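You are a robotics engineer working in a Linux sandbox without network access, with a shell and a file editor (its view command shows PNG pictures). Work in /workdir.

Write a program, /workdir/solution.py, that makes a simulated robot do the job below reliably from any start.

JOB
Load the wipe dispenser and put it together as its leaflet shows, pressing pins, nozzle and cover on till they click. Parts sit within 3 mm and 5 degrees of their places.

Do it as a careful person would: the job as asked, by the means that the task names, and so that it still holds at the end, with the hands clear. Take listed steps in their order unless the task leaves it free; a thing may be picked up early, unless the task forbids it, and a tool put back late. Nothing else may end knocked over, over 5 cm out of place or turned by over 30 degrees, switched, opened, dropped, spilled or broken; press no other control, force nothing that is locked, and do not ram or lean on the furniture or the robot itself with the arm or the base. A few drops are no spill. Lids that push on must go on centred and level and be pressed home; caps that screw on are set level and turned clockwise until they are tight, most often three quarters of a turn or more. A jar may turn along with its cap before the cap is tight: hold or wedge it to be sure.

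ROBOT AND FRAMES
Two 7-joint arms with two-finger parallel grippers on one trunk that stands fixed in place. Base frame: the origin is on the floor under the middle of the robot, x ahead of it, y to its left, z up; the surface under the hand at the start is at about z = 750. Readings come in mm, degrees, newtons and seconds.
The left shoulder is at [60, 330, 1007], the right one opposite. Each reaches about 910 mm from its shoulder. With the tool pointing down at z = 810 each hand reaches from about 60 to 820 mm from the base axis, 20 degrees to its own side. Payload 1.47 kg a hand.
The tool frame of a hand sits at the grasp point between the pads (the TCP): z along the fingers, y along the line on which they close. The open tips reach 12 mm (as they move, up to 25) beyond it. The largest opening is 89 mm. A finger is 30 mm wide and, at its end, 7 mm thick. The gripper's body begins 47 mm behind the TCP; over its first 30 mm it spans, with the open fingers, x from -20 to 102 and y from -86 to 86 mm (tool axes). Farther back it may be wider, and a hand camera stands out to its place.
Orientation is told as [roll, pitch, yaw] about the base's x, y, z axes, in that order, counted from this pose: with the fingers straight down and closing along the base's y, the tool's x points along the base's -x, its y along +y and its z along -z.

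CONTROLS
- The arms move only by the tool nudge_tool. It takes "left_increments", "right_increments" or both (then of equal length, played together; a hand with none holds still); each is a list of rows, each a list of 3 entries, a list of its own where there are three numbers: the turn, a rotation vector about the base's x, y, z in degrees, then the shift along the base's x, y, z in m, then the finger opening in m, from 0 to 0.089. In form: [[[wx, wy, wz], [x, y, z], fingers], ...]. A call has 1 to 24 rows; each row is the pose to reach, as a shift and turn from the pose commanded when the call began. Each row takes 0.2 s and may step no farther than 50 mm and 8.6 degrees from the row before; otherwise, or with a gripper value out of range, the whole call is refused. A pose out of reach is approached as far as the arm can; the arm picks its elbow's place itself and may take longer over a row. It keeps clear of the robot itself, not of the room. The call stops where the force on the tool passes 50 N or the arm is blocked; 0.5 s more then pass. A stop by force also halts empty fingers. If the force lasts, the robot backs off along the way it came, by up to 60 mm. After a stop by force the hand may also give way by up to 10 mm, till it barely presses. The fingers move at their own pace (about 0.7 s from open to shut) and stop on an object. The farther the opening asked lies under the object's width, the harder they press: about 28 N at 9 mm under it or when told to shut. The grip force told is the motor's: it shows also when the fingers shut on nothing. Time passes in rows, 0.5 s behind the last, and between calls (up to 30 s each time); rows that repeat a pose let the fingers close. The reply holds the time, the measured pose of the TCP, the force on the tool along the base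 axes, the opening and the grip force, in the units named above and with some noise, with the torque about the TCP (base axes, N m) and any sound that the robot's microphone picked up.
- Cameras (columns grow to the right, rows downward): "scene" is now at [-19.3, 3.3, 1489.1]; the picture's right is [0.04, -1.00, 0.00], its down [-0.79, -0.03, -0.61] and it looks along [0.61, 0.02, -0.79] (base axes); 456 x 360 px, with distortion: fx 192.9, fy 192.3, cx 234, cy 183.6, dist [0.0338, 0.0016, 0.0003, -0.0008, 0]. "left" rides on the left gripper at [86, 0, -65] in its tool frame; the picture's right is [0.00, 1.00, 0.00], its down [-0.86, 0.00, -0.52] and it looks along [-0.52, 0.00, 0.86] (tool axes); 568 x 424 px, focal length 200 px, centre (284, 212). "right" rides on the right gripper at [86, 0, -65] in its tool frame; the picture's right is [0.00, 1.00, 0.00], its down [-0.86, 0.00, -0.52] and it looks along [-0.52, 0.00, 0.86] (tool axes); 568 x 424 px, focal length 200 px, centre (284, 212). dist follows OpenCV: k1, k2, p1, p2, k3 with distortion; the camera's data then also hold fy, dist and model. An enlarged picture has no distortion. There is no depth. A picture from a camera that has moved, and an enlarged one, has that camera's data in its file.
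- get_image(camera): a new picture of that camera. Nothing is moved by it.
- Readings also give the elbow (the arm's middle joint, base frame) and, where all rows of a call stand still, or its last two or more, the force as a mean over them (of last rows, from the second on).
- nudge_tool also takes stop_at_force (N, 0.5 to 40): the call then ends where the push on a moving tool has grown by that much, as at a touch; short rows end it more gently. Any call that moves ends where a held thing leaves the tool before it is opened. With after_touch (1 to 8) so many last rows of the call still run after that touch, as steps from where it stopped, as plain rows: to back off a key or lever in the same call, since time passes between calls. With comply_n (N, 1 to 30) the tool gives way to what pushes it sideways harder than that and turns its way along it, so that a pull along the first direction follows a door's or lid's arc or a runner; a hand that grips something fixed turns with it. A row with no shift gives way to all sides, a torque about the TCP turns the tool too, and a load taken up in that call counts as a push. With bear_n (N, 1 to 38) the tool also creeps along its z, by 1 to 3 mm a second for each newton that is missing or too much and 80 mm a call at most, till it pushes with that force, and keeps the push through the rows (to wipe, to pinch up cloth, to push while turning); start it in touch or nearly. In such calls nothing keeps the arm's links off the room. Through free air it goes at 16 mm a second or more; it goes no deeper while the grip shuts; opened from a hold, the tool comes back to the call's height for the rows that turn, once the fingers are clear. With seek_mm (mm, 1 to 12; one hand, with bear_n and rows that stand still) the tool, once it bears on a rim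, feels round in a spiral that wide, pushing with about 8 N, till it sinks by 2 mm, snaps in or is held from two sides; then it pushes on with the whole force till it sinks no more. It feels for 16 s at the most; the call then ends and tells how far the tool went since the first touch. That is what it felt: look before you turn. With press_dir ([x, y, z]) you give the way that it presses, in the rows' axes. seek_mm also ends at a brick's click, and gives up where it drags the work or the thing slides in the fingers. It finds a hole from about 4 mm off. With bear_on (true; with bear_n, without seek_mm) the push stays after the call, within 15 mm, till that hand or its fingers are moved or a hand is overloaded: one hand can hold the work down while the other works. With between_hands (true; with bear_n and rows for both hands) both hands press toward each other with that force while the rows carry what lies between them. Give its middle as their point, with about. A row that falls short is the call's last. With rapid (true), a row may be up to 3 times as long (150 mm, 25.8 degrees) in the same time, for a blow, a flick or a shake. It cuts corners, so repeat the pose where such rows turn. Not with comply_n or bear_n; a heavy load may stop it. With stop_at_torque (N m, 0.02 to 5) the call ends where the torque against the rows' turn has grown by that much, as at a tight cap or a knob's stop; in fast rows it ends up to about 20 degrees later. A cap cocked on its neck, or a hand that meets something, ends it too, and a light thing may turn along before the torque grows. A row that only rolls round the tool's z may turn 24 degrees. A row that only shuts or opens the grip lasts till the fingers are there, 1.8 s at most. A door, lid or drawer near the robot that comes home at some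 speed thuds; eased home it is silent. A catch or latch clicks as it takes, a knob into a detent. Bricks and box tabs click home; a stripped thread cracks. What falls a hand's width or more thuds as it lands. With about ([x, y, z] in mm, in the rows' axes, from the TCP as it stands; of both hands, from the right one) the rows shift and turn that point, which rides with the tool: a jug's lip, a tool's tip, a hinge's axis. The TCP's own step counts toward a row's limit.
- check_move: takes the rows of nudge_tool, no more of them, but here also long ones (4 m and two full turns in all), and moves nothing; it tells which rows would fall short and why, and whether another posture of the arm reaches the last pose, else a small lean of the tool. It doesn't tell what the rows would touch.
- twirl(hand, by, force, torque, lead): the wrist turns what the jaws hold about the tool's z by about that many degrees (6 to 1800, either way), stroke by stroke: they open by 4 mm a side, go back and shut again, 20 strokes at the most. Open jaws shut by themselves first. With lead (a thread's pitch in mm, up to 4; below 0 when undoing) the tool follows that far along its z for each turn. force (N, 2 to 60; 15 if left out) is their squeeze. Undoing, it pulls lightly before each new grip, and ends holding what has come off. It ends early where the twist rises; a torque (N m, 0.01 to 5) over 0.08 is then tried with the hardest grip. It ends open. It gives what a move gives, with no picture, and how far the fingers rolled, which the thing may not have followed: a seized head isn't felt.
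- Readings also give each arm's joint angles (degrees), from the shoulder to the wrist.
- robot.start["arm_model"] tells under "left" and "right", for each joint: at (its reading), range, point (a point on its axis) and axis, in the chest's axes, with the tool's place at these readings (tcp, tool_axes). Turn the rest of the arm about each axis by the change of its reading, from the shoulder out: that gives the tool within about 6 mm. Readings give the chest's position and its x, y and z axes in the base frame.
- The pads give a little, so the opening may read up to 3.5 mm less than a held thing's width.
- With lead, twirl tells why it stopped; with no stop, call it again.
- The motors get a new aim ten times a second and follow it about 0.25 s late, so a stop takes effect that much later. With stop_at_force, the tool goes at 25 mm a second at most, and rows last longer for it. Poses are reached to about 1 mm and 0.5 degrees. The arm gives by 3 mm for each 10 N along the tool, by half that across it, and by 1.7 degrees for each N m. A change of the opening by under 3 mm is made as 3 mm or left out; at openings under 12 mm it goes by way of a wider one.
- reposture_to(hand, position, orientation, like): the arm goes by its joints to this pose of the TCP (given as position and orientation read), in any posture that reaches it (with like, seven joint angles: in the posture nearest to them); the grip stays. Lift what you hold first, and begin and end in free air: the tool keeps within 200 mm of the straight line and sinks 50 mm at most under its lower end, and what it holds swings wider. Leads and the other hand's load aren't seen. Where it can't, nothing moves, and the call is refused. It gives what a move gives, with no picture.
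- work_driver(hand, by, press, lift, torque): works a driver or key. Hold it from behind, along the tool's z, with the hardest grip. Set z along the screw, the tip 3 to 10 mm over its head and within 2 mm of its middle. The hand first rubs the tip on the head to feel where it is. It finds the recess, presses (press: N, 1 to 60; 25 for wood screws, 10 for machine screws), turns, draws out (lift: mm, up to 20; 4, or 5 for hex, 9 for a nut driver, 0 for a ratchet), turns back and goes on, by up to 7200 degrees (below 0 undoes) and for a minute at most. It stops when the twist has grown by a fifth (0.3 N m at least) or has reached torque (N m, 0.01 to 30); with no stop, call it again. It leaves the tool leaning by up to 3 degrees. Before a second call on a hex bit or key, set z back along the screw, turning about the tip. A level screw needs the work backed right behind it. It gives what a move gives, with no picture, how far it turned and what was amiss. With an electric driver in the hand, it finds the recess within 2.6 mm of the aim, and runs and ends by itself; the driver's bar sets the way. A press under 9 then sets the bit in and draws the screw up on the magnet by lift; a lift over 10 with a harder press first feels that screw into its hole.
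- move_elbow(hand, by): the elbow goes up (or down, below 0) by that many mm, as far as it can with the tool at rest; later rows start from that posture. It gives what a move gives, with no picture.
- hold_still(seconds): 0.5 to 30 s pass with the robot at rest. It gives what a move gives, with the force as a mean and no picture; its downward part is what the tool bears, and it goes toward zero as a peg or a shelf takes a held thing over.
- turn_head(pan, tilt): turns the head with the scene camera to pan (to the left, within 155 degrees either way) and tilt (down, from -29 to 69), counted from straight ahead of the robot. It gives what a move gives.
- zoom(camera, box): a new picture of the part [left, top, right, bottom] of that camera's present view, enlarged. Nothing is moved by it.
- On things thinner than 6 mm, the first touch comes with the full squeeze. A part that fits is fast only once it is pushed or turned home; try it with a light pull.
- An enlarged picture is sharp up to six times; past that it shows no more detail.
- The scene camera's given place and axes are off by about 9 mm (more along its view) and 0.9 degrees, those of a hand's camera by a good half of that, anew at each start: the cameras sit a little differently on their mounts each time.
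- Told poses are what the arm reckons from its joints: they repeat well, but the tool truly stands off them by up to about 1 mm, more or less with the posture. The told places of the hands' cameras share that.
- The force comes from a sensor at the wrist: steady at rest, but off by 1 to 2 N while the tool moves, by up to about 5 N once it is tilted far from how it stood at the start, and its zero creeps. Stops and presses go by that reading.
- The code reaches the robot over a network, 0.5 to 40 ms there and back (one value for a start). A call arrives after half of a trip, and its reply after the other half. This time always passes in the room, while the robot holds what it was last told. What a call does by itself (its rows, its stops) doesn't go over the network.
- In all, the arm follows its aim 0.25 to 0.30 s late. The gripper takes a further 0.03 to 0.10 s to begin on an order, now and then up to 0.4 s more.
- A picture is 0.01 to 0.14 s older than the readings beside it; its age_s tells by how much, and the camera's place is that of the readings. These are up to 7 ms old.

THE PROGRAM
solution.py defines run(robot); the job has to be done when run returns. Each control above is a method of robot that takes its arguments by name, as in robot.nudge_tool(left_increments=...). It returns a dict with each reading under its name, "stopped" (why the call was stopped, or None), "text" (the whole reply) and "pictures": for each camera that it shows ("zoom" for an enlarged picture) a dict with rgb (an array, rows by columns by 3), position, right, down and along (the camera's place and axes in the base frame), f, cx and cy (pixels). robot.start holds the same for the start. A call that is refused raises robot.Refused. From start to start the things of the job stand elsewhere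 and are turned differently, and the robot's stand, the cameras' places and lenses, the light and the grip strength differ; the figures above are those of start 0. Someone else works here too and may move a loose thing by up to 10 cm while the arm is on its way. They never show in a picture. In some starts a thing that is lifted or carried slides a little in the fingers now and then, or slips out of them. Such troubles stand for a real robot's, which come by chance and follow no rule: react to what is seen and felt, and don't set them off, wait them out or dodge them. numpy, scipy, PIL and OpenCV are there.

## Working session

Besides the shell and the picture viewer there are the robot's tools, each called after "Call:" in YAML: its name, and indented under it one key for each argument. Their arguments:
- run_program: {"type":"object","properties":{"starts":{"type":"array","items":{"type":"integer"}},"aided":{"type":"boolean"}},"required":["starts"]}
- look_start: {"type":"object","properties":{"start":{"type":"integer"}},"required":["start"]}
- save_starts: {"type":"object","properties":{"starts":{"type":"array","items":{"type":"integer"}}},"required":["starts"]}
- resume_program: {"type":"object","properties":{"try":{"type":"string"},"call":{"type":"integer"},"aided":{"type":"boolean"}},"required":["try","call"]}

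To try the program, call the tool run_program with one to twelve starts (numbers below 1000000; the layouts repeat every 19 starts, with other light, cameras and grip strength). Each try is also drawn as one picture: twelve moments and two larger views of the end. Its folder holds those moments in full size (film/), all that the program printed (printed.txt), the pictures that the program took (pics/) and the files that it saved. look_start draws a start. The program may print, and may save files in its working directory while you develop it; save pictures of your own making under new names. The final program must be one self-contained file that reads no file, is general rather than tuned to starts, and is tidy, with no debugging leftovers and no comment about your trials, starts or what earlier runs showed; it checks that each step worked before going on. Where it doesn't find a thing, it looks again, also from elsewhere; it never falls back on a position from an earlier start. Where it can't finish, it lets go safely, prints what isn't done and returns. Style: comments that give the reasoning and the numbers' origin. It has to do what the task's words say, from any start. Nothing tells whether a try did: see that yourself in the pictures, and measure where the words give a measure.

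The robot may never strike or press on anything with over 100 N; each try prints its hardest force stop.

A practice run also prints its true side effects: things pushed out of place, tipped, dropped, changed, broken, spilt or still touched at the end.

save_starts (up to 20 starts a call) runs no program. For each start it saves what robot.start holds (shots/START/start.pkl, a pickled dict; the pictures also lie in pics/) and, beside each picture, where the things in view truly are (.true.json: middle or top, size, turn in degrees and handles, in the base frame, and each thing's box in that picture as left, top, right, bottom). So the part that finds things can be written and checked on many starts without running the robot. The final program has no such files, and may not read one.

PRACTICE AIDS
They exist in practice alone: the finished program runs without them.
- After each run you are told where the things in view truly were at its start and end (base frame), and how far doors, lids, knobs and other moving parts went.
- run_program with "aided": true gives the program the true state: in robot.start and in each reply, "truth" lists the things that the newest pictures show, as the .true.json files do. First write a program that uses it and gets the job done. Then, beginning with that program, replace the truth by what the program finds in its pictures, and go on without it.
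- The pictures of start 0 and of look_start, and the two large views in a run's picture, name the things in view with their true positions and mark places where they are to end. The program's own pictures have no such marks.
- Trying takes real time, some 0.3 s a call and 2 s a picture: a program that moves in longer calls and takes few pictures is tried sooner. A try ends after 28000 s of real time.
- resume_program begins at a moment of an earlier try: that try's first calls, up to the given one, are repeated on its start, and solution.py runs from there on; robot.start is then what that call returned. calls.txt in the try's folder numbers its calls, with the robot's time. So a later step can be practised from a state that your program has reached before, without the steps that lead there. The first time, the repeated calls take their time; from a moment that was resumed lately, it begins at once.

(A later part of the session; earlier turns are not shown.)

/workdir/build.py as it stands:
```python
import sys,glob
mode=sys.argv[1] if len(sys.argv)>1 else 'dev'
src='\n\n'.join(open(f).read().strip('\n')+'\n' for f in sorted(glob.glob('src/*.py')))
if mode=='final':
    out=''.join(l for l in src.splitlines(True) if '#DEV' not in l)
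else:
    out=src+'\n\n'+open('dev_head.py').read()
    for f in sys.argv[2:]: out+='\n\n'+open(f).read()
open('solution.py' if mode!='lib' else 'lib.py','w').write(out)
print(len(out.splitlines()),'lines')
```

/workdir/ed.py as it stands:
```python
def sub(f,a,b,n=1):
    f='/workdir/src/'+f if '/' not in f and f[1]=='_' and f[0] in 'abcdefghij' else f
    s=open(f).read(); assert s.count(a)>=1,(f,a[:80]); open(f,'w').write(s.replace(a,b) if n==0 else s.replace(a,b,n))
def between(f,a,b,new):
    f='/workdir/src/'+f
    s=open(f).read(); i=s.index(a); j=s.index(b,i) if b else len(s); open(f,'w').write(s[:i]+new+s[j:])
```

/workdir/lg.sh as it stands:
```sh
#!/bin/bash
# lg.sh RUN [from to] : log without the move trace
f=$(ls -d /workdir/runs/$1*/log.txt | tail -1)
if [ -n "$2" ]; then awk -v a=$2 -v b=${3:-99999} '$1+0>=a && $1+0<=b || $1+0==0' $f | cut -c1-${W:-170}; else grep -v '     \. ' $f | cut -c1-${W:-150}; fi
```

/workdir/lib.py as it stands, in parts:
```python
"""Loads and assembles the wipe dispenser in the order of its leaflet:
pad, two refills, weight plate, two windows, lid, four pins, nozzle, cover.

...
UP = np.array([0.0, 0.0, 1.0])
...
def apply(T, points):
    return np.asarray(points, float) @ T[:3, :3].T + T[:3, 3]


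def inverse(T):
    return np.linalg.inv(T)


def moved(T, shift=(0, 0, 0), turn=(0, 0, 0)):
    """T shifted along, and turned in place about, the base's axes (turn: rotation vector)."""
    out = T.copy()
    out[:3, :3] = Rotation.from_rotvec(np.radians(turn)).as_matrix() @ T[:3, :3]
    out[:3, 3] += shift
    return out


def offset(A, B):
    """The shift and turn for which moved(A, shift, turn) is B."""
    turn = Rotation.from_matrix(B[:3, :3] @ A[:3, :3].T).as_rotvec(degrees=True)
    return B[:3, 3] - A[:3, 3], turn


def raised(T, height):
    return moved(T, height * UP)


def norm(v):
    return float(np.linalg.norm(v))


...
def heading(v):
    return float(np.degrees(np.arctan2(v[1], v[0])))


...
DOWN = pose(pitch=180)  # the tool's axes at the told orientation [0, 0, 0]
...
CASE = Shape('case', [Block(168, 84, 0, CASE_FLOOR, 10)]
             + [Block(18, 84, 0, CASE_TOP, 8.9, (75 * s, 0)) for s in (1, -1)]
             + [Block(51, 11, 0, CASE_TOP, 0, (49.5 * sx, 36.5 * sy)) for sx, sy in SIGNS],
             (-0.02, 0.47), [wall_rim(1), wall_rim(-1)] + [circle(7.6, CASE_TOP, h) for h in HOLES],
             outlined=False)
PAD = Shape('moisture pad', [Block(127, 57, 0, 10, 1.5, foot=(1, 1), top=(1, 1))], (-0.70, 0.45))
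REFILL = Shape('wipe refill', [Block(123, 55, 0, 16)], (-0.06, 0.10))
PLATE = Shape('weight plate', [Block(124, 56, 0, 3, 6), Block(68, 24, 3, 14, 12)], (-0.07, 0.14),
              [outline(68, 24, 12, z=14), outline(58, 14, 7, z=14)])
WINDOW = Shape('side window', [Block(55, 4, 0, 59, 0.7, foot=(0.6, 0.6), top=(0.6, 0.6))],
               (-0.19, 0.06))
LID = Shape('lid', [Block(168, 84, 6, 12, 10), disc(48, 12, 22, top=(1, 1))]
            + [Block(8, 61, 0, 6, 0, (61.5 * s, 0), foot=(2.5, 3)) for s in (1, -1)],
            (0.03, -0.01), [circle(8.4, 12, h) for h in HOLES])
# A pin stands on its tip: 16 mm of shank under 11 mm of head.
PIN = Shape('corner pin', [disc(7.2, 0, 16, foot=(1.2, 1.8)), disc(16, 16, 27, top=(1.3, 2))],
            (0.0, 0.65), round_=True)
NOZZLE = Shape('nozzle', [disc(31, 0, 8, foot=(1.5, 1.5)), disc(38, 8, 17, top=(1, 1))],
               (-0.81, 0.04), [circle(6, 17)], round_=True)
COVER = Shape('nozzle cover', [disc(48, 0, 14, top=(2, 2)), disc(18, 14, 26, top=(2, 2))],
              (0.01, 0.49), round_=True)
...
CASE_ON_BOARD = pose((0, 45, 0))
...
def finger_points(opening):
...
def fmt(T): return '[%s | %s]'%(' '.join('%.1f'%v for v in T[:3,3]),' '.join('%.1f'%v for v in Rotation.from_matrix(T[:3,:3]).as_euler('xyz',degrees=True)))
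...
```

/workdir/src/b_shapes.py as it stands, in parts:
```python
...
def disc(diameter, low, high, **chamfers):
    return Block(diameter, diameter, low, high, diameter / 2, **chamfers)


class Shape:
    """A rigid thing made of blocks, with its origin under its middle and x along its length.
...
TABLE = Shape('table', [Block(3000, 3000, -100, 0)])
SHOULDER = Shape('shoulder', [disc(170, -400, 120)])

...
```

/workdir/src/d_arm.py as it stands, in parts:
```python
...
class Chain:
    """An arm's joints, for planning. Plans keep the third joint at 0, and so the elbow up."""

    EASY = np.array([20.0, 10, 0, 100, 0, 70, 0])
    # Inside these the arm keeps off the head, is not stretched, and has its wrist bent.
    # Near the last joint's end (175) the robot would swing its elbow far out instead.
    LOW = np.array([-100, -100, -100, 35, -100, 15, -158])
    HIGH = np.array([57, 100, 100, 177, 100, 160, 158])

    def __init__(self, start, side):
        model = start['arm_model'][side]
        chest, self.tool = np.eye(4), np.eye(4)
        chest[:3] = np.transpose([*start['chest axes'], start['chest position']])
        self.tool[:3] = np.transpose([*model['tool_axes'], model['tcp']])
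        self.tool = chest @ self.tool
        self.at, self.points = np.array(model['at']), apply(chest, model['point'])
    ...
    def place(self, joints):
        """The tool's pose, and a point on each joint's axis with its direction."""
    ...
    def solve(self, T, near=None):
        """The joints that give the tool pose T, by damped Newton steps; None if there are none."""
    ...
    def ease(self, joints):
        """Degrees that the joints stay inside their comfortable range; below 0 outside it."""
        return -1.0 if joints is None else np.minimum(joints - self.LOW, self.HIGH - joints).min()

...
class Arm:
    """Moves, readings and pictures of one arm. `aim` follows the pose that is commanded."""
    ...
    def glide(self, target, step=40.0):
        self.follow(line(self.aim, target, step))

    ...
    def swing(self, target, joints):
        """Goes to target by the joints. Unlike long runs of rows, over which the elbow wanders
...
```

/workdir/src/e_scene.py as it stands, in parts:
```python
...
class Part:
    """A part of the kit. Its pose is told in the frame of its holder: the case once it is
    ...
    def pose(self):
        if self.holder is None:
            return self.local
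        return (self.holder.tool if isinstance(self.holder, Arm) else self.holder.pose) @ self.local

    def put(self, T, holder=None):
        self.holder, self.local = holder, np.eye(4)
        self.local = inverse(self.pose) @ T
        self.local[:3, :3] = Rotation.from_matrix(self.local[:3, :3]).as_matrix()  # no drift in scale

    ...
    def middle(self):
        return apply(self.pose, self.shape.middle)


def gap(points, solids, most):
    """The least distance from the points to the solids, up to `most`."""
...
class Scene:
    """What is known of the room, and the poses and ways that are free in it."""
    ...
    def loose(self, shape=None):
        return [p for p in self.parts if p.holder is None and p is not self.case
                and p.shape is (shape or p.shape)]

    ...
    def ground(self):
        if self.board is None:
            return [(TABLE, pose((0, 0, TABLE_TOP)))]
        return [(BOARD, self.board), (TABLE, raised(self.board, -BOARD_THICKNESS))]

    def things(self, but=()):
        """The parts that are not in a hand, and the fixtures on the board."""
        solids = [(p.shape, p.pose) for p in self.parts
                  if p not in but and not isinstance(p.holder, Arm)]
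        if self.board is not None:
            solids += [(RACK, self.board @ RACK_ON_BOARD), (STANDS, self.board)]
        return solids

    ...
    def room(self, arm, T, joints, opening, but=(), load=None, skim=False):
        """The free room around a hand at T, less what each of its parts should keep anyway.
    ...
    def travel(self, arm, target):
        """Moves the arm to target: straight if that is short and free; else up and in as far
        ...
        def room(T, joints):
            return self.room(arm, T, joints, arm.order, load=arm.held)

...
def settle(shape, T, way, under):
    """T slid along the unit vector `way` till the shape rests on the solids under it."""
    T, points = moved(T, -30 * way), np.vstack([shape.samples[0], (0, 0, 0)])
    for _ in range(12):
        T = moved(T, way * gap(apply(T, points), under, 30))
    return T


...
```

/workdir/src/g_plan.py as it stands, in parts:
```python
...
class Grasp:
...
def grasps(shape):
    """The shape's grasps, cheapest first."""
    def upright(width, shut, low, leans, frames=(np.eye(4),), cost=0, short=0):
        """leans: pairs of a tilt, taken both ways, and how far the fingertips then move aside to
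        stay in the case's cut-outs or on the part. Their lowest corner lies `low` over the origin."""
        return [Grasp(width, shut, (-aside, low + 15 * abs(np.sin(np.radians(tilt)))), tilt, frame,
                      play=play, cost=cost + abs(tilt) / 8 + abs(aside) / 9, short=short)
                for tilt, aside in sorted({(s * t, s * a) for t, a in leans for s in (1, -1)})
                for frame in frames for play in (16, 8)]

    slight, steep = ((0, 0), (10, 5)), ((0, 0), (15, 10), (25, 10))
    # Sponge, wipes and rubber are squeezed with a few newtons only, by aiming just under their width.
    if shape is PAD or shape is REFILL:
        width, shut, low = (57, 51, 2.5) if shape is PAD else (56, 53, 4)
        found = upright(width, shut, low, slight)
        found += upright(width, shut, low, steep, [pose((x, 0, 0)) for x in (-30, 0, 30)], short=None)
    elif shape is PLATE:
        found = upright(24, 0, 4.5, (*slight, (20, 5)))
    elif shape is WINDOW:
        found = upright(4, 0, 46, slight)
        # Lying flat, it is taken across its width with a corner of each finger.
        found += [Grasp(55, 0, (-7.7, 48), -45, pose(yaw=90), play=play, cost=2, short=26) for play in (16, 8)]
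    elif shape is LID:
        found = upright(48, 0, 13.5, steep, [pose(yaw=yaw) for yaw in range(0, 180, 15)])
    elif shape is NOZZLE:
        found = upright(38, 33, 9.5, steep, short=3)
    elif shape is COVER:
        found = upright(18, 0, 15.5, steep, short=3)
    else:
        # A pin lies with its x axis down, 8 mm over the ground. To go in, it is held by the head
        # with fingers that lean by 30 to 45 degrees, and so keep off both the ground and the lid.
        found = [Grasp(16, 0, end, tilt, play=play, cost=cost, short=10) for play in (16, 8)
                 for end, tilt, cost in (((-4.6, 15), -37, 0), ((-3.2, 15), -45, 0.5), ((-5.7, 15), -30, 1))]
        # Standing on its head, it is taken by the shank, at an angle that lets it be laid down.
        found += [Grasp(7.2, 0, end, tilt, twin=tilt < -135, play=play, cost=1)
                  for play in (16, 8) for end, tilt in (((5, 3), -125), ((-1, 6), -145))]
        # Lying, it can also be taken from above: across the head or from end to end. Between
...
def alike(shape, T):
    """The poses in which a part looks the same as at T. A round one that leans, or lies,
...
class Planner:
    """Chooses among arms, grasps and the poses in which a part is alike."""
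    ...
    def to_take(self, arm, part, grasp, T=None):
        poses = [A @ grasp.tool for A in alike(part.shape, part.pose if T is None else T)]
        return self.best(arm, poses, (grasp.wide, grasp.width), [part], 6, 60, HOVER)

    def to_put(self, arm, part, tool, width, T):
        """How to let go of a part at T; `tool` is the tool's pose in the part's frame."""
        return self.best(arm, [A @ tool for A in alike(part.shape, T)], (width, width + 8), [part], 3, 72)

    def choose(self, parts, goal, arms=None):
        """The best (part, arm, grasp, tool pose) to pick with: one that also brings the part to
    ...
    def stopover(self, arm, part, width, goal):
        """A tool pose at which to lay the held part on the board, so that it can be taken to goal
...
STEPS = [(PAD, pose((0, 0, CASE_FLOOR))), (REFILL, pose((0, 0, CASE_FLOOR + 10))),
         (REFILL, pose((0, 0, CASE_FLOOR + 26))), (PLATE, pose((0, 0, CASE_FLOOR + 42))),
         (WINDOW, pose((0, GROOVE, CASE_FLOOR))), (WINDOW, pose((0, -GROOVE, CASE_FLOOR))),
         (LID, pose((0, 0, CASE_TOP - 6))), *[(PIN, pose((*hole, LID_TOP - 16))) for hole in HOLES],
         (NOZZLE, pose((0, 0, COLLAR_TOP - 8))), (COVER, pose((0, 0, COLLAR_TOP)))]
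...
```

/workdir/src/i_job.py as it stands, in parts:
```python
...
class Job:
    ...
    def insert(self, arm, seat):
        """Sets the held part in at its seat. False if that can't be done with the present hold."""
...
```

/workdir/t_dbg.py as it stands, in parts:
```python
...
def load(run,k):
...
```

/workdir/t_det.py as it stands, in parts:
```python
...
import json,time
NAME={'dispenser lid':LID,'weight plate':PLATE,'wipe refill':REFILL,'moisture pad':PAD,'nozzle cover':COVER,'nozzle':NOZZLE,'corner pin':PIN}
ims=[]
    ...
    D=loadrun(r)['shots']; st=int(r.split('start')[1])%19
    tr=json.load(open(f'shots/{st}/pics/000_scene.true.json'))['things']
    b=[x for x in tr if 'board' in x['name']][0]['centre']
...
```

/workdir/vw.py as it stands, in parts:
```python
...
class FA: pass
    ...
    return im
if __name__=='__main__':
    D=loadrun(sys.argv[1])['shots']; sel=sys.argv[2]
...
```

```bash
cd /workdir && cat > t_plan.py <<'EOF'
from vw import *
import json,time
NAME={'dispenser lid':LID,'weight plate':PLATE,'wipe refill':REFILL,'moisture pad':PAD,'nozzle cover':COVER,'nozzle':NOZZLE,'corner pin':PIN,'side window':WINDOW}
def world(st):
    start=pickle.load(open(f'shots/{st}/start.pkl','rb')); r=FA(); r.start=start
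    arms=[Arm(r,s) for s in('left','right')]
    for a in arms: a.tool=a.aim=a.rest
    tr=json.load(open(f'shots/{st}/pics/000_scene.true.json'))['things']
    b=[x for x in tr if 'board' in x['name']][0]['centre']
    sc=Scene(arms); sc.board=pose((b[0],b[1],762),yaw=-90); case=sc.case=Part(CASE,sc.board@CASE_ON_BOARD); sc.parts=[case]
    for x in tr:
        sh=NAME.get(x['name'])
        if not sh: continue
        A=pose(yaw=x['yaw']); c=np.array(x['centre'])
        if sh is PIN: A=pose(pitch=x['tilt'],yaw=x['yaw'])
        elif x['tilt']>2: A=moved(A,turn=(0,x['tilt']*np.sign(c[0]-b[0]),0))
        sc.parts.append(Part(sh,moved(A,c-apply(A,sh.middle))))
        if sh is not WINDOW and sh is not PAD: sc.parts[-1].put(settle(sh,sc.parts[-1].pose,-UP,sc.ground()))
    return sc,case
if __name__=='__main__':
  for st in map(int,sys.argv[1:]):
    sc,case=world(st); pl=Planner(sc); out=[]; t0=time.time()
    for sh,seat in STEPS:
        goal=case.pose@seat; o=sh.name.split()[-1][:3]+':'; t1=time.time()
        try:
          for k in range(3):
            part,arm,g,T=pl.choose(sc.loose(sh),goal)
            o+=arm.side[0]+('%.0f'%g.cost if g.cost else '')+'(%.0f)'%(pl.to_take(arm,part,g)[0])
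            A=T@inverse(g.tool); keep=arm.tool; arm.tool=T; part.put(A,arm)
            if g.final and pl.to_put(arm,part,g.tool,g.width,raised(goal,g.short)): arm.tool=keep; break
            arm.tool=pl.stopover(arm,part,g.width,goal); P=part.pose
            if sh is PIN: P=pose(P[:3,3],pitch=90,yaw=heading(P[:3,2]))
            part.put(settle(sh,P,-UP,sc.ground())); arm.tool=keep; o+='>'
          else: o+='LOOP'
        except Retry as e: o+='FAIL '+str(e); part=([p for p in sc.parts if p.shape is sh and p.holder is not case])[0]
        part.put(case.pose@seat,case); out.append(o+('[%.0fs]'%(time.time()-t1) if time.time()-t1>5 else ''))
    print(st,'%.0fs'%(time.time()-t0),' '.join(out),flush=True)
EOF
export OMP_NUM_THREADS=1; python3 build.py lib; ls shots; (python3 t_plan.py 0 1 2 3 4 5 6 7 8 9 > /tmp/a.txt 2>&1 &) ; python3 t_plan.py 10 11 12 13 14 15 16 17 18 > /tmp/b.txt 2>&1; sleep 15; cat /tmp/a.txt /tmp/b.txt
```

```text
1783 lines
0
1
10
11
12
13
14
15
16
17
18
2
3
4
5
6
7
8
9
0 11s pad:l4(9) ref:l(9) ref:l(8) pla:l(9) win:l(10) win:l(10) lid:r(10) pin:r(7) pin:r0(8) pin:l(8)>l0(8) pin:r6(5)>r(6)[5s] noz:r(8) cov:r(8)
1 8s pad:l(10) ref:l2(10) ref:l(8) pla:r(9) win:l(10) win:l(10) lid:r(10) pin:r(7) pin:l(8) pin:r(8)>l0(8) pin:r5(9)>r(8) noz:r(8) cov:r(8)
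2 18s pad:l(9) ref:l(8) ref:l(7) pla:r2(9) win:l2(10) win:l2(10) lid:r(9) pin:r1(10)>r(8)>r0(9) pin:r(8)>l0(7) pin:r(8)>l(7) pin:r2(4)>r(7) noz:l4(6) cov:r(7)
3 12s pad:l(9) ref:l(7) ref:l(8) pla:r(8) win:l2(10) win:l2(10) lid:r(9) pin:r0(7) pin:r2(7) pin:r(7)>r(7) pin:r(6)>r(6) noz:r(7) cov:r(8)
4 13s pad:l(9) ref:l(8) ref:l(8) pla:r(8) win:l2(10) win:l2(10) lid:r(9) pin:r0(7) pin:r0(3) pin:r(7)>l(8) pin:r8(4)>r(6)[5s] noz:r(7) cov:r(7)
5 11s pad:l(10) ref:l(9) ref:l(8) pla:l(9) win:l(10) win:l(10) lid:r3(10) pin:r0(8) pin:l0(2) pin:r2(9)>r(8) pin:r8(5)>r0(7) noz:l(7) cov:r3(10)
6 13s pad:l(10) ref:l(9) ref:l(8) pla:r(8) win:l(10) win:l(10) lid:r(10) pin:r(7) pin:r(8)>r(7) pin:r1(8)>r(8) pin:r2(8)>l(8) noz:r(8) cov:r(8)
7 12s pad:l(9) ref:l(8) ref:l(7) pla:l(8) win:l2(10) win:l2(10) lid:r(9) pin:r(6) pin:r(8)>r0(8) pin:r(7)>l(8) pin:r(7)>r(6) noz:r(8) cov:r(8)
8 18s pad:l(9) ref:l(8) ref:l(7) pla:FAIL the weight plate cannot be grasped where it is win:l2(10) win:l2(10) lid:r(9) pin:r(8)>r0(7) pin:r1(8)>l(7) pin:r1(8)>r(7) pin:FAIL the corner pin cannot be grasped where it is noz:r(8) cov:r(8)
10 11s pad:l(9) ref:l(8) ref:l2(9) pla:r(8) win:l2(10) win:l2(10) lid:r(9) pin:r0(6) pin:r0(7) pin:r(8)>r(8) pin:r3(10)>r(6) noz:l4(7) cov:r(6)
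11 9s pad:l(10) ref:l(8) ref:l(8) pla:l(8) win:l(10) win:l(10) lid:r(10) pin:r0(9) pin:r0(5) pin:r(8)>l0(8) pin:l1(9)>l0(7) noz:r(10) cov:r4(8)
12 9s pad:l(10) ref:l2(10) ref:l(6) pla:l(8) win:l(10) win:l(10) lid:r(10) pin:r(7) pin:r(8)>r0(10) pin:r(8)>r(7) pin:r(8)>r(7) noz:r(9) cov:r(8)
13 8s pad:l(10) ref:l(9) ref:l(9) pla:r(9) win:l2(10) win:l(10) lid:r(10) pin:r(9)>r(7) pin:r(8)>r(7) pin:r(8)>l(8) pin:l(9)>l(7) noz:l(9) cov:r(9)
14 20s pad:l(9) ref:l(8) ref:l(8) pla:r(7) win:l2(10) win:l2(10) lid:r(9) pin:r0(7) pin:r1(10)>r(8)>r(7)[6s] pin:r(8)>r(7)[6s] pin:r6(8)>r(6) noz:r(7) cov:r(8)
15 11s pad:l(10) ref:l(9) ref:l(8) pla:r(8) win:l(9) win:l(9) lid:r(9) pin:r(6) pin:r(8)>l0(7) pin:r(9)>r(8) pin:r2(5)>r(7) noz:r(8) cov:r(8)
16 21s pad:l(8) ref:l(8) ref:l2(7) pla:l(7) win:l(9) win:l2(10) lid:r(9) pin:l(8)>l0(7) pin:r1(8)>r0(8) pin:r(6)>r(7)[5s] pin:l1(7)>l(7)[5s] noz:r(8) cov:r(7)
17 12s pad:l(10) ref:l(8) ref:l(8) pla:r(8) win:l(9) win:l(9) lid:r(10) pin:r(9)>r0(9) pin:l(8)>l(7) pin:l(8)>l(7) pin:r1(6)>r(6) noz:r(8) cov:r(8)
18 11s pad:l(10) ref:l(8) ref:l(8) pla:r(8) win:l(10) win:l(10) lid:r(10) pin:r(8)>r(7) pin:r(8)>r(7) pin:r(8)>r1(7) pin:r2(10)>l(8) noz:r(9) cov:r(8)
```

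```bash
cd /workdir && cat /tmp/a.txt | tail -2; python3 - <<'EOF'
import json
tr=json.load(open('shots/8/pics/000_scene.true.json'))['things']
for x in tr: print(x['name'],x.get('centre'),x.get('yaw'),x.get('tilt'))
EOF
```

```text
8 18s pad:l(9) ref:l(8) ref:l(7) pla:FAIL the weight plate cannot be grasped where it is win:l2(10) win:l2(10) lid:r(9) pin:r(8)>r0(7) pin:r1(8)>l(7) pin:r1(8)>r(7) pin:FAIL the corner pin cannot be grasped where it is noz:r(8) cov:r(8)
9 14s pad:l(9) ref:l(8) ref:l(6) pla:l(5) win:l2(10) win:l2(10) lid:r(9) pin:r0(7) pin:r0(7) pin:r(6)>r(7) pin:r2(8)>r(7) noz:FAIL the nozzle cannot be grasped where it is cov:r4(7)
moisture pad [560.0, 175.0, 775.0] -90.0 0
wipe refill [460.0, 175.0, 770.0] -90.0 0
wipe refill [324.0, 265.0, 770.0] 68.0 0
weight plate [291.0, -109.0, 768.0] 88.0 22
side window [455.0, 326.0, 792.0] 0.0 2
side window [455.0, 286.0, 792.0] 0.0 2
dispenser lid [550.0, -265.0, 773.0] -90.0 0
corner pin [423.0, 4.0, 770.0] -59.0 90
corner pin [418.0, -235.0, 770.0] -144.0 90
corner pin [402.0, -307.0, 770.0] -47.0 90
corner pin [348.0, -183.0, 770.0] -114.0 90
nozzle [403.0, -144.0, 770.0] 114.0 0
nozzle cover [473.0, -402.0, 775.0] -66.0 0
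dispenser case [500.0, -40.0, 798.0] -90.0 0
dispenser parts board [455.0, -40.0, 764.0] -90.0 0
dispenser leaflet [721.0, 0.0, 883.0] -90.0 0
```

Call:
look_start:
  start: 8

```text
time_s: 0.0
left_position: [389.6, 42.5, 1085.5]
left_orientation: [-0.1, -0.1, 0.0]
left_wrist_force: [0.0, 0.0, 0.0]
left_ft_torque: [0.0, 0.0, 0.0]
left_grip_width: 88.9
left_gripper_force: 0.1
left_joint angles: [33.4, -8.2, 7.0, 106.3, 1.0, 81.6, -139.8]
left_elbow: [65.0, 318.9, 1304.1]
right_position: [408.8, -343.4, 1054.5]
right_orientation: [0.0, 0.0, 0.0]
right_wrist_force: [0.0, 0.0, 0.0]
right_ft_torque: [0.0, 0.0, 0.0]
right_grip_width: 88.9
right_gripper_force: 0.1
right_joint angles: [-61.0, -38.5, 42.9, 125.5, 25.2, 85.2, 152.8]
right_elbow: [16.9, -178.9, 1260.1]
chest position: [0.0, 0.0, 1007.1]
chest axes: [[1.0, -0.0002, 0.0], [0.0002, 1.0, 0.0], [0.0, 0.0, 1.0]]
head pan, tilt: [0.6, 58.8]
pictures: runs/022_start8/pics/000_scene.png, runs/022_start8/pics/000_right.png, runs/022_start8/pics/000_left.png
```

View /workdir/runs/022_start8/pics/000_left.png

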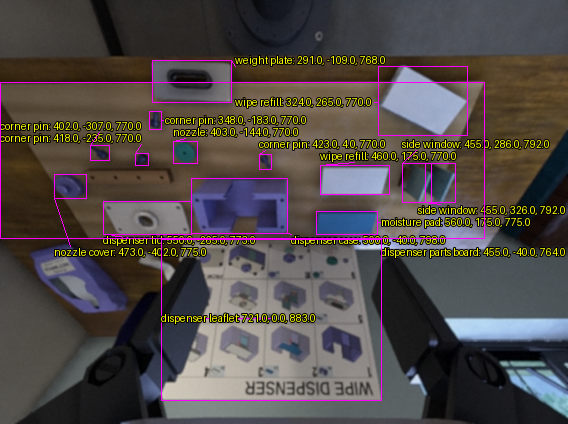

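```bash
cd /workdir && python3 - <<'EOF'
import json
tr=json.load(open('shots/9/pics/000_scene.true.json'))['things']
for x in tr: print(x['name'],x.get('centre'),x.get('yaw'),x.get('tilt'))
EOF
./lg.sh 021_start28 | grep -i -E "found|RETRY" | head -30;  ./lg.sh 013_start8 | grep -i -E "found|RETRY|plate" | head -30
```

```text
moisture pad [510.0, 225.0, 775.0] -90.0 0
wipe refill [410.0, 225.0, 770.0] -90.0 0
wipe refill [287.0, 232.0, 770.0] 59.0 0
weight plate [336.0, 11.0, 769.0] -113.0 0
side window [405.0, 376.0, 792.0] 0.0 2
side window [405.0, 336.0, 792.0] 0.0 2
dispenser lid [500.0, -215.0, 773.0] -90.0 0
corner pin [296.0, -316.0, 770.0] -157.0 90
corner pin [364.0, -107.0, 770.0] -61.0 90
corner pin [430.0, -157.0, 770.0] -87.0 90
corner pin [384.0, -369.0, 770.0] -145.0 90
nozzle [232.0, -261.0, 764.0] 139.0 30
nozzle cover [236.0, -133.0, 772.0] 101.0 26
dispenser case [450.0, 10.0, 798.0] -90.0 0
dispenser leaflet [671.0, 50.0, 883.0] -90.0 0
dispenser parts board [405.0, 10.0, 764.0] -90.0 0
  44 found lid [499.5 -216.2 761.3 | -0.1 -0.0 -90.2]
  44 found nozzle cover [241.3 -133.5 760.1 | 24.9 -0.5 -90.6]
  45 found nozzle [235.9 -261.3 757.3 | 30.1 0.0 -90.9]
  45 found corner pin [287.9 -304.4 769.3 | 159.1 90.0 96.7]
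  45 found corner pin [374.9 -358.8 769.3 | -136.4 90.0 167.9]
  45 found corner pin [351.8 -114.5 769.3 | -6.5 90.0 22.3]
  46 found corner pin [415.9 -158.7 769.3 | -178.7 90.0 -175.7]
  47 found weight plate [336.3 10.0 761.1 | -0.2 0.2 67.3]
  53 found moisture pad [510.7 223.3 768.8 | -0.1 -0.0 -90.5]
  53 found wipe refill [410.4 224.0 761.5 | 0.0 0.0 -90.5]
  53 found wipe refill [287.6 232.3 761.4 | -0.0 0.0 58.9]
  54 found side window [406.2 336.0 761.3 | -0.5 -0.0 -0.5]
  55 found side window [407.1 377.2 761.2 | 0.8 -0.2 -0.5]
  96 RETRY the wipe refill cannot be grasped where it is
  97 RETRY the wipe refill cannot be grasped where it is
  98 RETRY the wipe refill cannot be grasped where it is
  99 RETRY the wipe refill cannot be grasped where it is
 100 RETRY the wipe refill cannot be grasped where it is
 101 RETRY the wipe refill cannot be grasped where it is
    raise Retry(f'the {parts[0].shape.name} cannot be grasped where it is')
<run_path>.Retry: the wipe refill cannot be grasped where it is
```

```bash
cd /workdir && cat > /tmp/d1.py <<'EOF'
import sys; sys.path.insert(0,'/workdir')
from t_plan import *
def why(st,sh,idx=0,top=8,gone=()):
    sc,case=world(st); 
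    part=sc.loose(sh)[idx]; print(st,sh.name,fmt(part.pose),part.middle.round(1))
    for p in sc.loose():
        if p.shape in gone: sc.parts.remove(p)
    rows=[]
    for g in grasps(sh):
        for arm in sc.arms:
            for A in alike(sh,part.pose):
                T=A@g.tool
                if T[2,2]>-0.4: continue
                q=arm.chain.solve(T); e=arm.chain.ease(q)
                if q is None: continue
                r=min(sc.room(arm,T,q,o,[part],skim=True) for o in (g.wide,g.width))
                way=[raised(T,60),T@pose((0,0,-100))]
                e2=[arm.chain.ease(arm.chain.solve(W,q)) for W in way]
                way+=[raised(T,25)]+[T@pose((0,0,-d)) for d in (12,30,60)]
                r2=[sc.room(arm,W,q,g.wide,[part],skim=True) for W in way]
                tips=apply(T,finger_points(round(g.wide)))
                rows.append((min(e/3,r,min(e2)/3,min(r2)),arm.side,fmt(T@DOWN),g.width,g.wide,round(e),round(r,1),np.round(e2),np.round(r2,1),q.round(),round(gap(tips,sc.ground(),15),2)))
    for r in sorted(rows,key=lambda r:-r[0])[:top]: print(*r)
why(8,PLATE); why(8,PIN,0); why(9,NOZZLE)
EOF
OMP_NUM_THREADS=1 python3 /tmp/d1.py
```

```text
8 weight plate [293.6 -109.0 761.2 | -22.0 -0.7 88.1] [ 291.  -109.   767.7]
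-1.2501865170564368 right [282.5 -109.0 788.8 | 22.0 0.7 -91.9] 24 40 2 15.0 [ 6. -4.] [15. 15. 15. 15. 15. 15.] [ 45. -11.   0. 167. -62.  17.  16.] 6.09
-1.2501865170564368 right [282.5 -109.0 788.8 | 22.0 0.7 -91.9] 24 32 2 15.0 [ 6. -4.] [15. 15. 15. 15. 15. 15.] [ 45. -11.   0. 167. -62.  17.  16.] 6.98
-3.0683663549201676 left [281.3 -105.4 792.2 | -23.1 17.7 80.4] 24 40 -9 15.0 [-6. -6.] [15. 15. 15. 15. 15. 15.] [ 57.  15.   0. 136. -86.   6.  46.] 7.35
-3.0683663549201676 left [281.3 -105.4 792.2 | -23.1 17.7 80.4] 24 32 -9 15.0 [-6. -6.] [15. 15. 15. 15. 15. 15.] [ 57.  15.   0. 136. -86.   6.  46.] 8.27
-3.215808012884002 right [281.6 -109.6 790.8 | 22.2 -8.5 -95.6] 24 40 3 15.0 [  0. -10.] [15. 15. 15. 15. 15. 15.] [ 54.  -8.   0. 161. -49.  32.  11.] 7.08
-3.215808012884002 right [281.6 -109.6 790.8 | 22.2 -8.5 -95.6] 24 32 3 15.0 [  0. -10.] [15. 15. 15. 15. 15. 15.] [ 54.  -8.   0. 161. -49.  32.  11.] 7.97
-3.7325422109696547 right [281.7 -108.4 790.8 | 22.3 10.0 -88.1] 24 40 -11 15.0 [ 1. -3.] [15. 15. 15. 15. 15. 15.] [ 34. -10.   0. 166. -95.   4.  38.] 6.95
-3.7325422109696547 right [281.7 -108.4 790.8 | 22.3 10.0 -88.1] 24 32 -11 15.0 [ 1. -3.] [15. 15. 15. 15. 15. 15.] [ 34. -10.   0. 166. -95.   4.  38.] 7.84
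8 corner pin [416.0 15.6 770.0 | 59.0 90.0 0.0] [423.   4. 770.]
4.651397525239768 left [414.4 -1.2 787.8 | 0.0 -0.0 31.0] 27 35 14 6.0 [14. 14.] [15.  15.  15.   7.8 15.  15. ] [  43.   19.    0.  125.    0.   36. -106.] 1.18
3.45308917366458 left [414.4 -1.2 787.8 | 0.0 -0.0 31.0] 27 43 14 3.5 [14. 14.] [15.  15.  15.   5.3 15.  15. ] [  43.   19.    0.  125.    0.   36. -106.] 1.95
2.1112120317363883 left [420.9 2.7 790.8 | 0.0 -15.0 31.0] 27 43 11 2.9 [10.  6.] [ 5.7 15.   5.7  8.4 12.4 15. ] [ 46.  18.   0. 127. -27.  34. -81.] 3.01
2.1112120317363883 left [420.9 2.7 790.8 | 0.0 -15.0 31.0] 27 35 11 6.8 [10.  6.] [ 7.6 15.   7.6  9.9 14.2 15. ] [ 46.  18.   0. 127. -27.  34. -81.] 2.26
2.110449470244968 left [420.9 2.7 790.8 | 0.0 15.0 -149.0] 27 43 11 2.9 [10.  6.] [ 5.7 15.   5.7  8.4 12.4 15. ] [ 46.  18.   0. 127. -27.  34.  99.] 3.01
2.110449470244968 left [420.9 2.7 790.8 | 0.0 15.0 -149.0] 27 35 11 6.8 [10.  6.] [ 7.6 15.   7.6  9.9 14.2 15. ] [ 46.  18.   0. 127. -27.  34.  99.] 2.26
2.0865143189815356 right [424.6 -0.5 791.0 | -0.0 -15.0 -37.0] 18 34 11 3.2 [10.  6.] [ 3.2 15.   3.2  5.7  9.4 15. ] [ 46.  20.   0. 124. -25.  37. -76.] 2.37
2.0865143189815356 right [424.6 -0.5 791.0 | -0.0 -15.0 -37.0] 18 26 11 3.6 [10.  6.] [ 5.5 15.   5.5  8.  11.7 15. ] [ 46.  20.   0. 124. -25.  37. -76.] 1.94
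9 nozzle [236.2 -261.0 757.0 | -20.7 22.2 134.9] [ 232.  -261.   764.3]
-6.65505732476349 left [217.5 -260.9 790.0 | 7.5 4.1 -166.4] 38 54 -19 15.0 [-19. -20.] [15. 15. 15. 15. 15. 15.] [ 76.  35.   0. 101.  -7.  37.  95.] 12.67
-6.65505732476349 left [217.5 -260.9 790.0 | 7.5 4.1 -166.4] 38 46 -19 15.0 [-19. -20.] [15. 15. 15. 15. 15. 15.] [ 76.  35.   0. 101.  -7.  37.  95.] 11.54
-6.678141042896082 left [217.5 -260.8 790.0 | 14.5 1.5 -153.0] 38 54 -19 15.0 [-19. -20.] [15. 15. 15. 15. 15. 15.] [ 76.  32.   0. 108. -10.  26. 111.] 9.65
-6.678141042896082 left [217.5 -260.8 790.0 | 14.5 1.5 -153.0] 38 46 -19 15.0 [-19. -20.] [15. 15. 15. 15. 15. 15.] [ 76.  32.   0. 108. -10.  26. 111.] 9.47
-6.7860418804215685 left [217.5 -260.8 789.9 | 20.7 -2.6 -140.1] 38 54 -18 15.0 [-19. -20.] [15. 15. 15. 15. 15. 15.] [ 75.  31.   0. 113. -22.  17. 136.] 6.66
-6.7860418804215685 left [217.5 -260.8 789.9 | 20.7 -2.6 -140.1] 38 46 -18 15.0 [-19. -20.] [15. 15. 15. 15. 15. 15.] [ 75.  31.   0. 113. -22.  17. 136.] 6.94
-6.819063018449991 left [217.4 -260.7 789.9 | 25.9 -8.0 -127.6] 38 54 -17 15.0 [-18. -20.] [15. 15. 15. 15. 15. 15.] [ 74.  31.   0. 115. -45.  13. 171.] 3.96
-6.819063018449991 left [217.4 -260.7 789.9 | 25.9 -8.0 -127.6] 38 46 -17 15.0 [-18. -20.] [15. 15. 15. 15. 15. 15.] [ 74.  31.   0. 115. -45.  13. 171.] 4.61
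```

```bash
cd /workdir && cat > /tmp/d2.py <<'EOF'
import sys; sys.path.insert(0,'/workdir')
from t_plan import *
start=pickle.load(open('shots/9/start.pkl','rb'))
for s in ('left','right'):
    m=start['arm_model'][s]; print(m['range']); 
sc,case=world(9)
for a in sc.arms:
    q=np.zeros(7); T,p,ax=a.chain.place(q); print(p.round(), ax.round(2), fmt(T))
arm=sc.arms[1]
for x in (170,200,230,260):
  for z in (790,850,890):
    for pitch in (0,-15,15):
        T=pose((x,-261,z),pitch=pitch)@DOWN
        q=arm.chain.solve(T); print(x,z,pitch,None if q is None else q.round())
EOF
OMP_NUM_THREADS=1 python3 /tmp/d2.py
```

```text
[[-175.0, 175.0], [-116.0, 118.0], [-175.0, 175.0], [-3.0, 181.0], [-175.0, 175.0], [-95.0, 178.0], [-175.0, 175.0]]
[[-175.0, 175.0], [-116.0, 118.0], [-175.0, 175.0], [-3.0, 181.0], [-175.0, 175.0], [-95.0, 178.0], [-175.0, 175.0]]
[[  60.  330. 1007.]
 [  60.  330. 1007.]
 [  60.  330. 1300.]
 [ 113.  330. 1300.]
 [  35.  330. 1642.]
 [  35.  330. 1642.]
 [ -41.  330. 1739.]] [[ 0.  0. -1.]
 [ 0.  1.  0.]
 [-0.  0. -1.]
 [ 0.  1. -0.]
 [ 0. -0. -1.]
 [ 0.  1. -0.]
 [ 0. -0. -1.]] [-40.8 330.0 1889.3 | 0.0 0.0 180.0]
[[  60. -330. 1007.]
 [  60. -330. 1007.]
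 [  60. -330. 1300.]
 [ 112. -330. 1300.]
 [  35. -330. 1642.]
 [  35. -330. 1642.]
 [ -41. -330. 1739.]] [[ 0.  0.  1.]
 [ 0.  1.  0.]
 [ 0. -0.  1.]
 [ 0.  1.  0.]
 [ 0. -0.  1.]
 [ 0.  1.  0.]
 [-0. -0.  1.]] [-41.1 -330.1 1889.2 | -0.0 0.0 180.0]
170 790 0 [  32.  -97.    0. -162.    0.   79. -148.]
170 790 -15 None
170 790 15 [  23.  -46.    0. -176.    7.   56. -161.]
170 850 0 [  32.  -92.    0. -173.    0.   85. -148.]
170 850 -15 [  62. -139.    0. -165.  -15.  116. -125.]
170 850 15 [  22.  -59.    0.  178.    6.   76. -160.]
170 890 0 [  32.  -88.    0.  180.    0.   88. -148.]
170 890 -15 [  59. -116.    0. -174.  -13.  102. -125.]
170 890 15 [  22.  -62.    0.  172.    6.   84. -159.]
200 790 0 [  26.  -63.    0. -169.    0.   52. -154.]
200 790 -15 None
200 790 15 [  20.  -35.    0.  178.    7.   51. -165.]
200 850 0 [  26.  -75.    0. -176.    0.   71. -154.]
200 850 -15 [  43. -120.    0. -166.  -10.   95. -139.]
200 850 15 [  19.  -48.    0.  173.    5.   69. -163.]
200 890 0 [  26.  -76.    0.  177.    0.   78. -154.]
200 890 -15 [  42. -105.    0. -174.  -10.   88. -139.]
200 890 15 [  19.  -52.    0.  168.    5.   78. -163.]
230 790 0 [  22.  -45.    0. -174.    0.   40. -158.]
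230 790 -15 None
230 790 15 [  18.  -26.    0.  173.    6.   47. -167.]
230 850 0 [  22.  -61.    0.  180.    0.   61. -158.]
230 850 -15 [  31.  -95.    0. -168.   -8.   71. -147.]
230 850 15 [  17.  -39.    0.  169.    5.   64. -166.]
230 890 0 [  22.  -64.    0.  174.    0.   70. -158.]
230 890 -15 [  32.  -91.    0. -176.   -8.   74. -147.]
230 890 15 [  17.  -44.    0.  164.    4.   74. -165.]
260 790 0 [  19.  -33.    0. -180.    0.   33. -161.]
260 790 -15 [  21.  -51.    0. -167.  -13.   25. -148.]
260 790 15 [  16.  -19.    0.  168.    6.   46. -169.]
260 850 0 [  19.  -49.    0.  175.    0.   53. -161.]
260 850 -15 [  25.  -73.    0. -172.   -8.   52. -151.]
260 850 15 [  15.  -30.    0.  164.    4.   61. -167.]
260 890 0 [  19.  -54.    0.  171.    0.   63. -161.]
260 890 -15 [  25.  -76.    0. -178.   -7.   61. -152.]
260 890 15 [  15.  -36.    0.  160.    4.   70. -167.]
```

```bash
cd /workdir && cat > x_t.py <<'EOF'
def run(robot):
    job=Job(robot); sc=job.scene
    for a in job.arms: sc.travel(a,a.rest)
    for arm,s in zip(job.arms,(1,-1)):
      for (x,y,z,pitch,yaw) in ((300,-150,900,0,180),(220,-150,900,0,180),(217,-261,900,-5,190),(217,-261,900,-25,190),(217,-340,900,-5,190)):
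        T=pose((x,s*y,z),pitch=pitch)@pose(yaw=s*yaw)@DOWN
        q=arm.chain.solve(T)
        try:
            arm.swing(T,q); q1=arm.joints.round(); e1=norm(offset(arm.tool,T)[0])
            arm.glide(raised(T,-70),15); q2=arm.joints.round()
            print(arm.side,x,y,pitch,q.round(),'->',q1,round(e1,1),'->',q2,round(norm(offset(arm.tool,raised(T,-70))[0]),1))
            arm.glide(T,15)
        except Exception as e: print(arm.side,x,y,pitch,None if q is None else q.round(),repr(e)[:200])
      arm.swing(arm.rest,arm.chain.solve(arm.rest))
EOF
python3 build.py dev x_t.py
```

```text
1799 lines
```

Call:
run_program:
  starts: [9]
  aided: true

```text
start 9: the program ran to its end; ended at 66 s after 32 calls; force stops 0; side effects: none; picture: runs/023_start9/film.png
truly, at the start (base frame, mm): moisture pad middle [510.0, 225.0, 775.0], turned -90.0 degrees; wipe refill middle [410.0, 225.0, 770.0], turned -90.0 degrees; wipe refill middle [287.0, 232.0, 770.0], turned 59.0 degrees; weight plate middle [336.0, 11.0, 769.0], turned -113.0 degrees; side window middle [405.0, 376.0, 792.0], turned 0.0 degrees; side window middle [405.0, 336.0, 792.0], turned 0.0 degrees; dispenser lid middle [500.0, -215.0, 773.0], turned -90.0 degrees; corner pin middle [296.0, -316.0, 770.0], turned -157.0 degrees; corner pin middle [364.0, -107.0, 770.0], turned -61.0 degrees; corner pin middle [430.0, -157.0, 770.0], turned -87.0 degrees; corner pin middle [384.0, -369.0, 770.0], turned -145.0 degrees; nozzle middle [232.0, -261.0, 764.0], turned 139.0 degrees; nozzle cover middle [236.0, -133.0, 772.0], turned 101.0 degrees; dispenser case middle [450.0, 10.0, 798.0], turned -90.0 degrees; dispenser leaflet middle [671.0, 50.0, 883.0], turned -90.0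 degrees; dispenser parts board middle [405.0, 10.0, 764.0], turned -90.0 degrees
truly, at the end (base frame, mm): moisture pad middle [510.0, 225.0, 775.0], turned -90.0 degrees; wipe refill middle [410.0, 225.0, 770.0], turned -90.0 degrees; wipe refill middle [287.0, 232.0, 770.0], turned 59.0 degrees; weight plate middle [336.0, 11.0, 769.0], turned -113.0 degrees; side window middle [405.0, 376.0, 792.0], turned 0.0 degrees; side window middle [405.0, 336.0, 792.0], turned 0.0 degrees; dispenser lid middle [500.0, -215.0, 773.0], turned -90.0 degrees; corner pin middle [296.0, -316.0, 770.0], turned -157.0 degrees; corner pin middle [364.0, -107.0, 770.0], turned -61.0 degrees; corner pin middle [430.0, -157.0, 770.0], turned -87.0 degrees; corner pin middle [384.0, -369.0, 770.0], turned -145.0 degrees; nozzle middle [232.0, -261.0, 764.0], turned 139.0 degrees; nozzle cover middle [236.0, -133.0, 772.0], turned 101.0 degrees; dispenser case middle [450.0, 10.0, 798.0], turned -90.0 degrees; dispenser parts board middle [405.0, 10.0, 764.0], turned -90.0 degrees; wet wipe middle [678.0, -236.0, 759.0], its own corners [[690.0, -217.0, 756.0], [725.0, -195.0, 753.0], [630.0, -283.0, 772.0], [638.0, -295.0, 750.0]], 27% lying open
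left 300 -150 0 [ 63.  16.   0. 107.   0.  56.  63.] -> [ 60.  17.   4. 107.  -1.  56.  64.] 0.6 -> [ 62.  22.   1. 111.  -1.  46.  64.] 0.4
left 220 -150 0 [ 72.  11.   0. 115.   0.  54.  72.] -> [ 67.  11.   5. 115.  -1.  54.  73.] 0.4 -> [ 70.  18.   1. 119.  -1.  44.  72.] 0.6
left 217 -261 -5 [77. 30.  0. 88. -6. 61. 89.] -> [76. 30.  2. 88. -6. 62. 90.] 0.6 -> [77. 34. -1. 92. -6. 52. 90.] 0.6
left 217 -261 -25 [ 83.  29.   0.  93. -29.  59. 108.] Retry('the left arm finds no way: it found no way there; nothing moved')
left 217 -340 -5 [78. 49.  0. 56. -5. 74. 90.] -> [78. 50.  0. 55. -5. 74. 90.] 0.4 -> [78. 52.  0. 62. -6. 65. 91.] 0.4
right 300 -150 0 [ 63.  16.   0. 107.   0.  56.  63.] -> [ 61.  16.   3. 107.  -1.  56.  64.] 0.5 -> [ 61.  22.   3. 111.  -2.  46.  64.] 0.5
right 220 -150 0 [ 72.  11.   0. 115.   0.  54.  72.] -> [ 69.  11.   2. 115.  -1.  54.  72.] 0.5 -> [ 69.  18.   3. 119.  -1.  44.  72.] 0.5
right 217 -261 -5 [77. 30.  0. 88. -6. 61. 89.] -> [77. 30. -0. 88. -5. 61. 89.] 0.8 -> [77. 35. -0. 92. -6. 52. 90.] 0.5
right 217 -261 -25 [ 83.  29.   0.  93. -29.  59. 108.] Retry('the right arm finds no way: it found no way there; nothing moved')
right 217 -340 -5 [78. 49.  0. 55. -5. 74. 90.] -> [78. 50.  1. 55. -6. 74. 90.] 0.4 -> [78. 52.  0. 62. -6. 65. 91.] 0.3
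```

```bash
cd /workdir && python3 - <<'EOF'
from ed import *
sub('d_arm.py','HIGH = np.array([57, 100,','HIGH = np.array([80, 100,')
sub('b_shapes.py',"SHOULDER = Shape('shoulder', [disc(170, -400, 120)])","SHOULDER = Shape('shoulder', [disc(170, -400, 340)])  # with the upper arm standing on it")
sub('g_plan.py',"""        found = upright(24, 0, 4.5, (*slight, (20, 5)))
""","""        found = upright(24, 0, 4.5, (*slight, (20, 5)))
        found += upright(68, 0, 4.5, steep, [pose(yaw=90)], 2, short=None)  # its collar from end to end
""")
sub('g_plan.py',"""        found = upright(38, 33, 9.5, steep, short=3)
""","""        found = upright(38, 33, 9.5, steep, short=3) + upright(38, 33, 5, [(45, 3)], short=None)
""")
sub('g_plan.py',"""        found = upright(18, 0, 15.5, steep, short=3)
""","""        found = upright(18, 0, 15.5, steep, short=3) + upright(48, 0, 3, [(45, 3)], short=None)
""")
EOF
cat > t_rand.py <<'EOF'
from t_plan import *
def rnd(seed):
    g=np.random.default_rng(seed); sc,case=world(seed%19)
    bx,by=g.choice([405,455,505,555,605]),g.choice([-40,10,60,110])
    old=sc.board; sc.board=pose((bx,by,762),yaw=-90); case.put(sc.board@CASE_ON_BOARD)
    sc.parts=[case]
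    sh=[REFILL,PLATE,LID,NOZZLE,COVER,PIN,PAD][seed%7]
    for _ in range(100):
        lx=g.uniform(-330,330); ly=-160+g.uniform(-15,40); A=sc.board@pose((lx,ly,0),yaw=g.uniform(0,360))
        if sh is PIN: A=A@pose(pitch=90)
        tilt=0
        if ly<-160 and sh is not PIN:
            tilt={REFILL:15,PAD:15,PLATE:22,LID:14,NOZZLE:30,COVER:26}[sh]; A=moved(A,turn=(0,-tilt,0))
        A=settle(sh,A,-UP,sc.ground())
        if gap(apply(A,sh.skin),sc.things(),20)>10: break
    p=Part(sh,A); sc.parts.append(p)
    return sc,case,p,tilt
if __name__=='__main__':
  bad=0
  for seed in range(int(sys.argv[1]),int(sys.argv[2])):
    sc,case,part,tilt=rnd(seed); pl=Planner(sc); sh=part.shape; m0=part.middle; y0=heading(part.pose[:3,0])
    seat=[s for x,s in STEPS if x is sh][-1]; goal=case.pose@seat; o=''
    try:
      for k in range(3):
        part,arm,g,T=pl.choose([part],goal)
        o+=arm.side[0]+'%.0f'%g.cost
        A=T@inverse(g.tool); keep=arm.tool; arm.tool=T; part.put(A,arm)
        if g.final and pl.to_put(arm,part,g.tool,g.width,raised(goal,g.short)): break
        arm.tool=pl.stopover(arm,part,g.width,goal); P=part.pose
        if sh is PIN: P=pose(P[:3,3],pitch=90,yaw=heading(P[:3,2]))
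        part.put(settle(sh,P,-UP,sc.ground())); arm.tool=keep; o+='>'
      else: o+='LOOP'
    except Retry as e: o+='FAIL '+str(e)
    if 'FAIL' in o or 'LOOP' in o: bad+=1; print(seed,sh.name,m0.round(),round(y0),tilt,sc.board[:2,3],o,flush=True)
  print('bad',bad)
EOF
export OMP_NUM_THREADS=1; python3 build.py lib; (python3 t_rand.py 0 200 > /tmp/a.txt 2>&1 &) ; python3 t_plan.py 8 9 2 10 11 12 17; python3 t_rand.py 200 300; sleep 30; cat /tmp/a.txt
```

```text
1784 lines
8 23s pad:l(9) ref:l(8) ref:l(7) pla:l(7) win:l(9) win:l(9) lid:r(9) pin:r(8)>r0(7) pin:r1(8)>l(9)[5s] pin:r1(8)>r(7)[5s] pin:l6(8)>l0(7)[6s] noz:l(9) cov:r(8)
9 16s pad:l2(9) ref:l(8) ref:l(6) pla:l2(9) win:l2(10) win:l2(10) lid:r(9) pin:r0(7) pin:r0(7) pin:r(6)>l0(9) pin:l2(9)>l0(9) noz:l4(7) cov:r3(7)
2 17s pad:l(9) ref:l(8) ref:l(7) pla:r(8) win:l(9) win:l(9) lid:r(9) pin:r1(10)>r(7) pin:r(8)>r0(8) pin:r(8)>l0(10) pin:r2(4)>r(7) noz:l3(7) cov:r(7)
10 10s pad:l(9) ref:l(8) ref:l(8) pla:l(9) win:l(9) win:l(9) lid:r(9) pin:r0(6) pin:r0(7) pin:l0(2) pin:r(8)>r0(7) noz:l3(7) cov:r(6)
11 10s pad:l(10) ref:l(8) ref:l(8) pla:l(9) win:l(10) win:l(10) lid:r(10) pin:r0(9) pin:r0(5) pin:r(8)>l0(10) pin:l1(9)>l(8) noz:r(10) cov:r4(8)
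12 9s pad:l(10) ref:l(8) ref:r2(10) pla:r(9) win:l(10) win:l(10) lid:r(10) pin:r(7) pin:r(8)>r0(10) pin:l(10)>l(9) pin:r(8)>r(7) noz:l(10) cov:r(8)
17 14s pad:l(10) ref:r(9) ref:l(8) pla:l(9) win:l(9) win:l(9) lid:r(10) pin:r(9)>r0(9) pin:r(9)>r0(8) pin:r(9)>r(7) pin:r1(6)>r(6) noz:r(8) cov:r(8)
208 corner pin [437.   3. 758.] 107 0 [605. 110.] FAIL the corner pin cannot be grasped where it is
278 corner pin [338. 315. 765.] 122 0 [505.  60.] FAIL the corner pin cannot be grasped where it is
bad 2
bad 0
```

```bash
cd /workdir && python3 build.py dev x_run.py
```

```text
1825 lines
```

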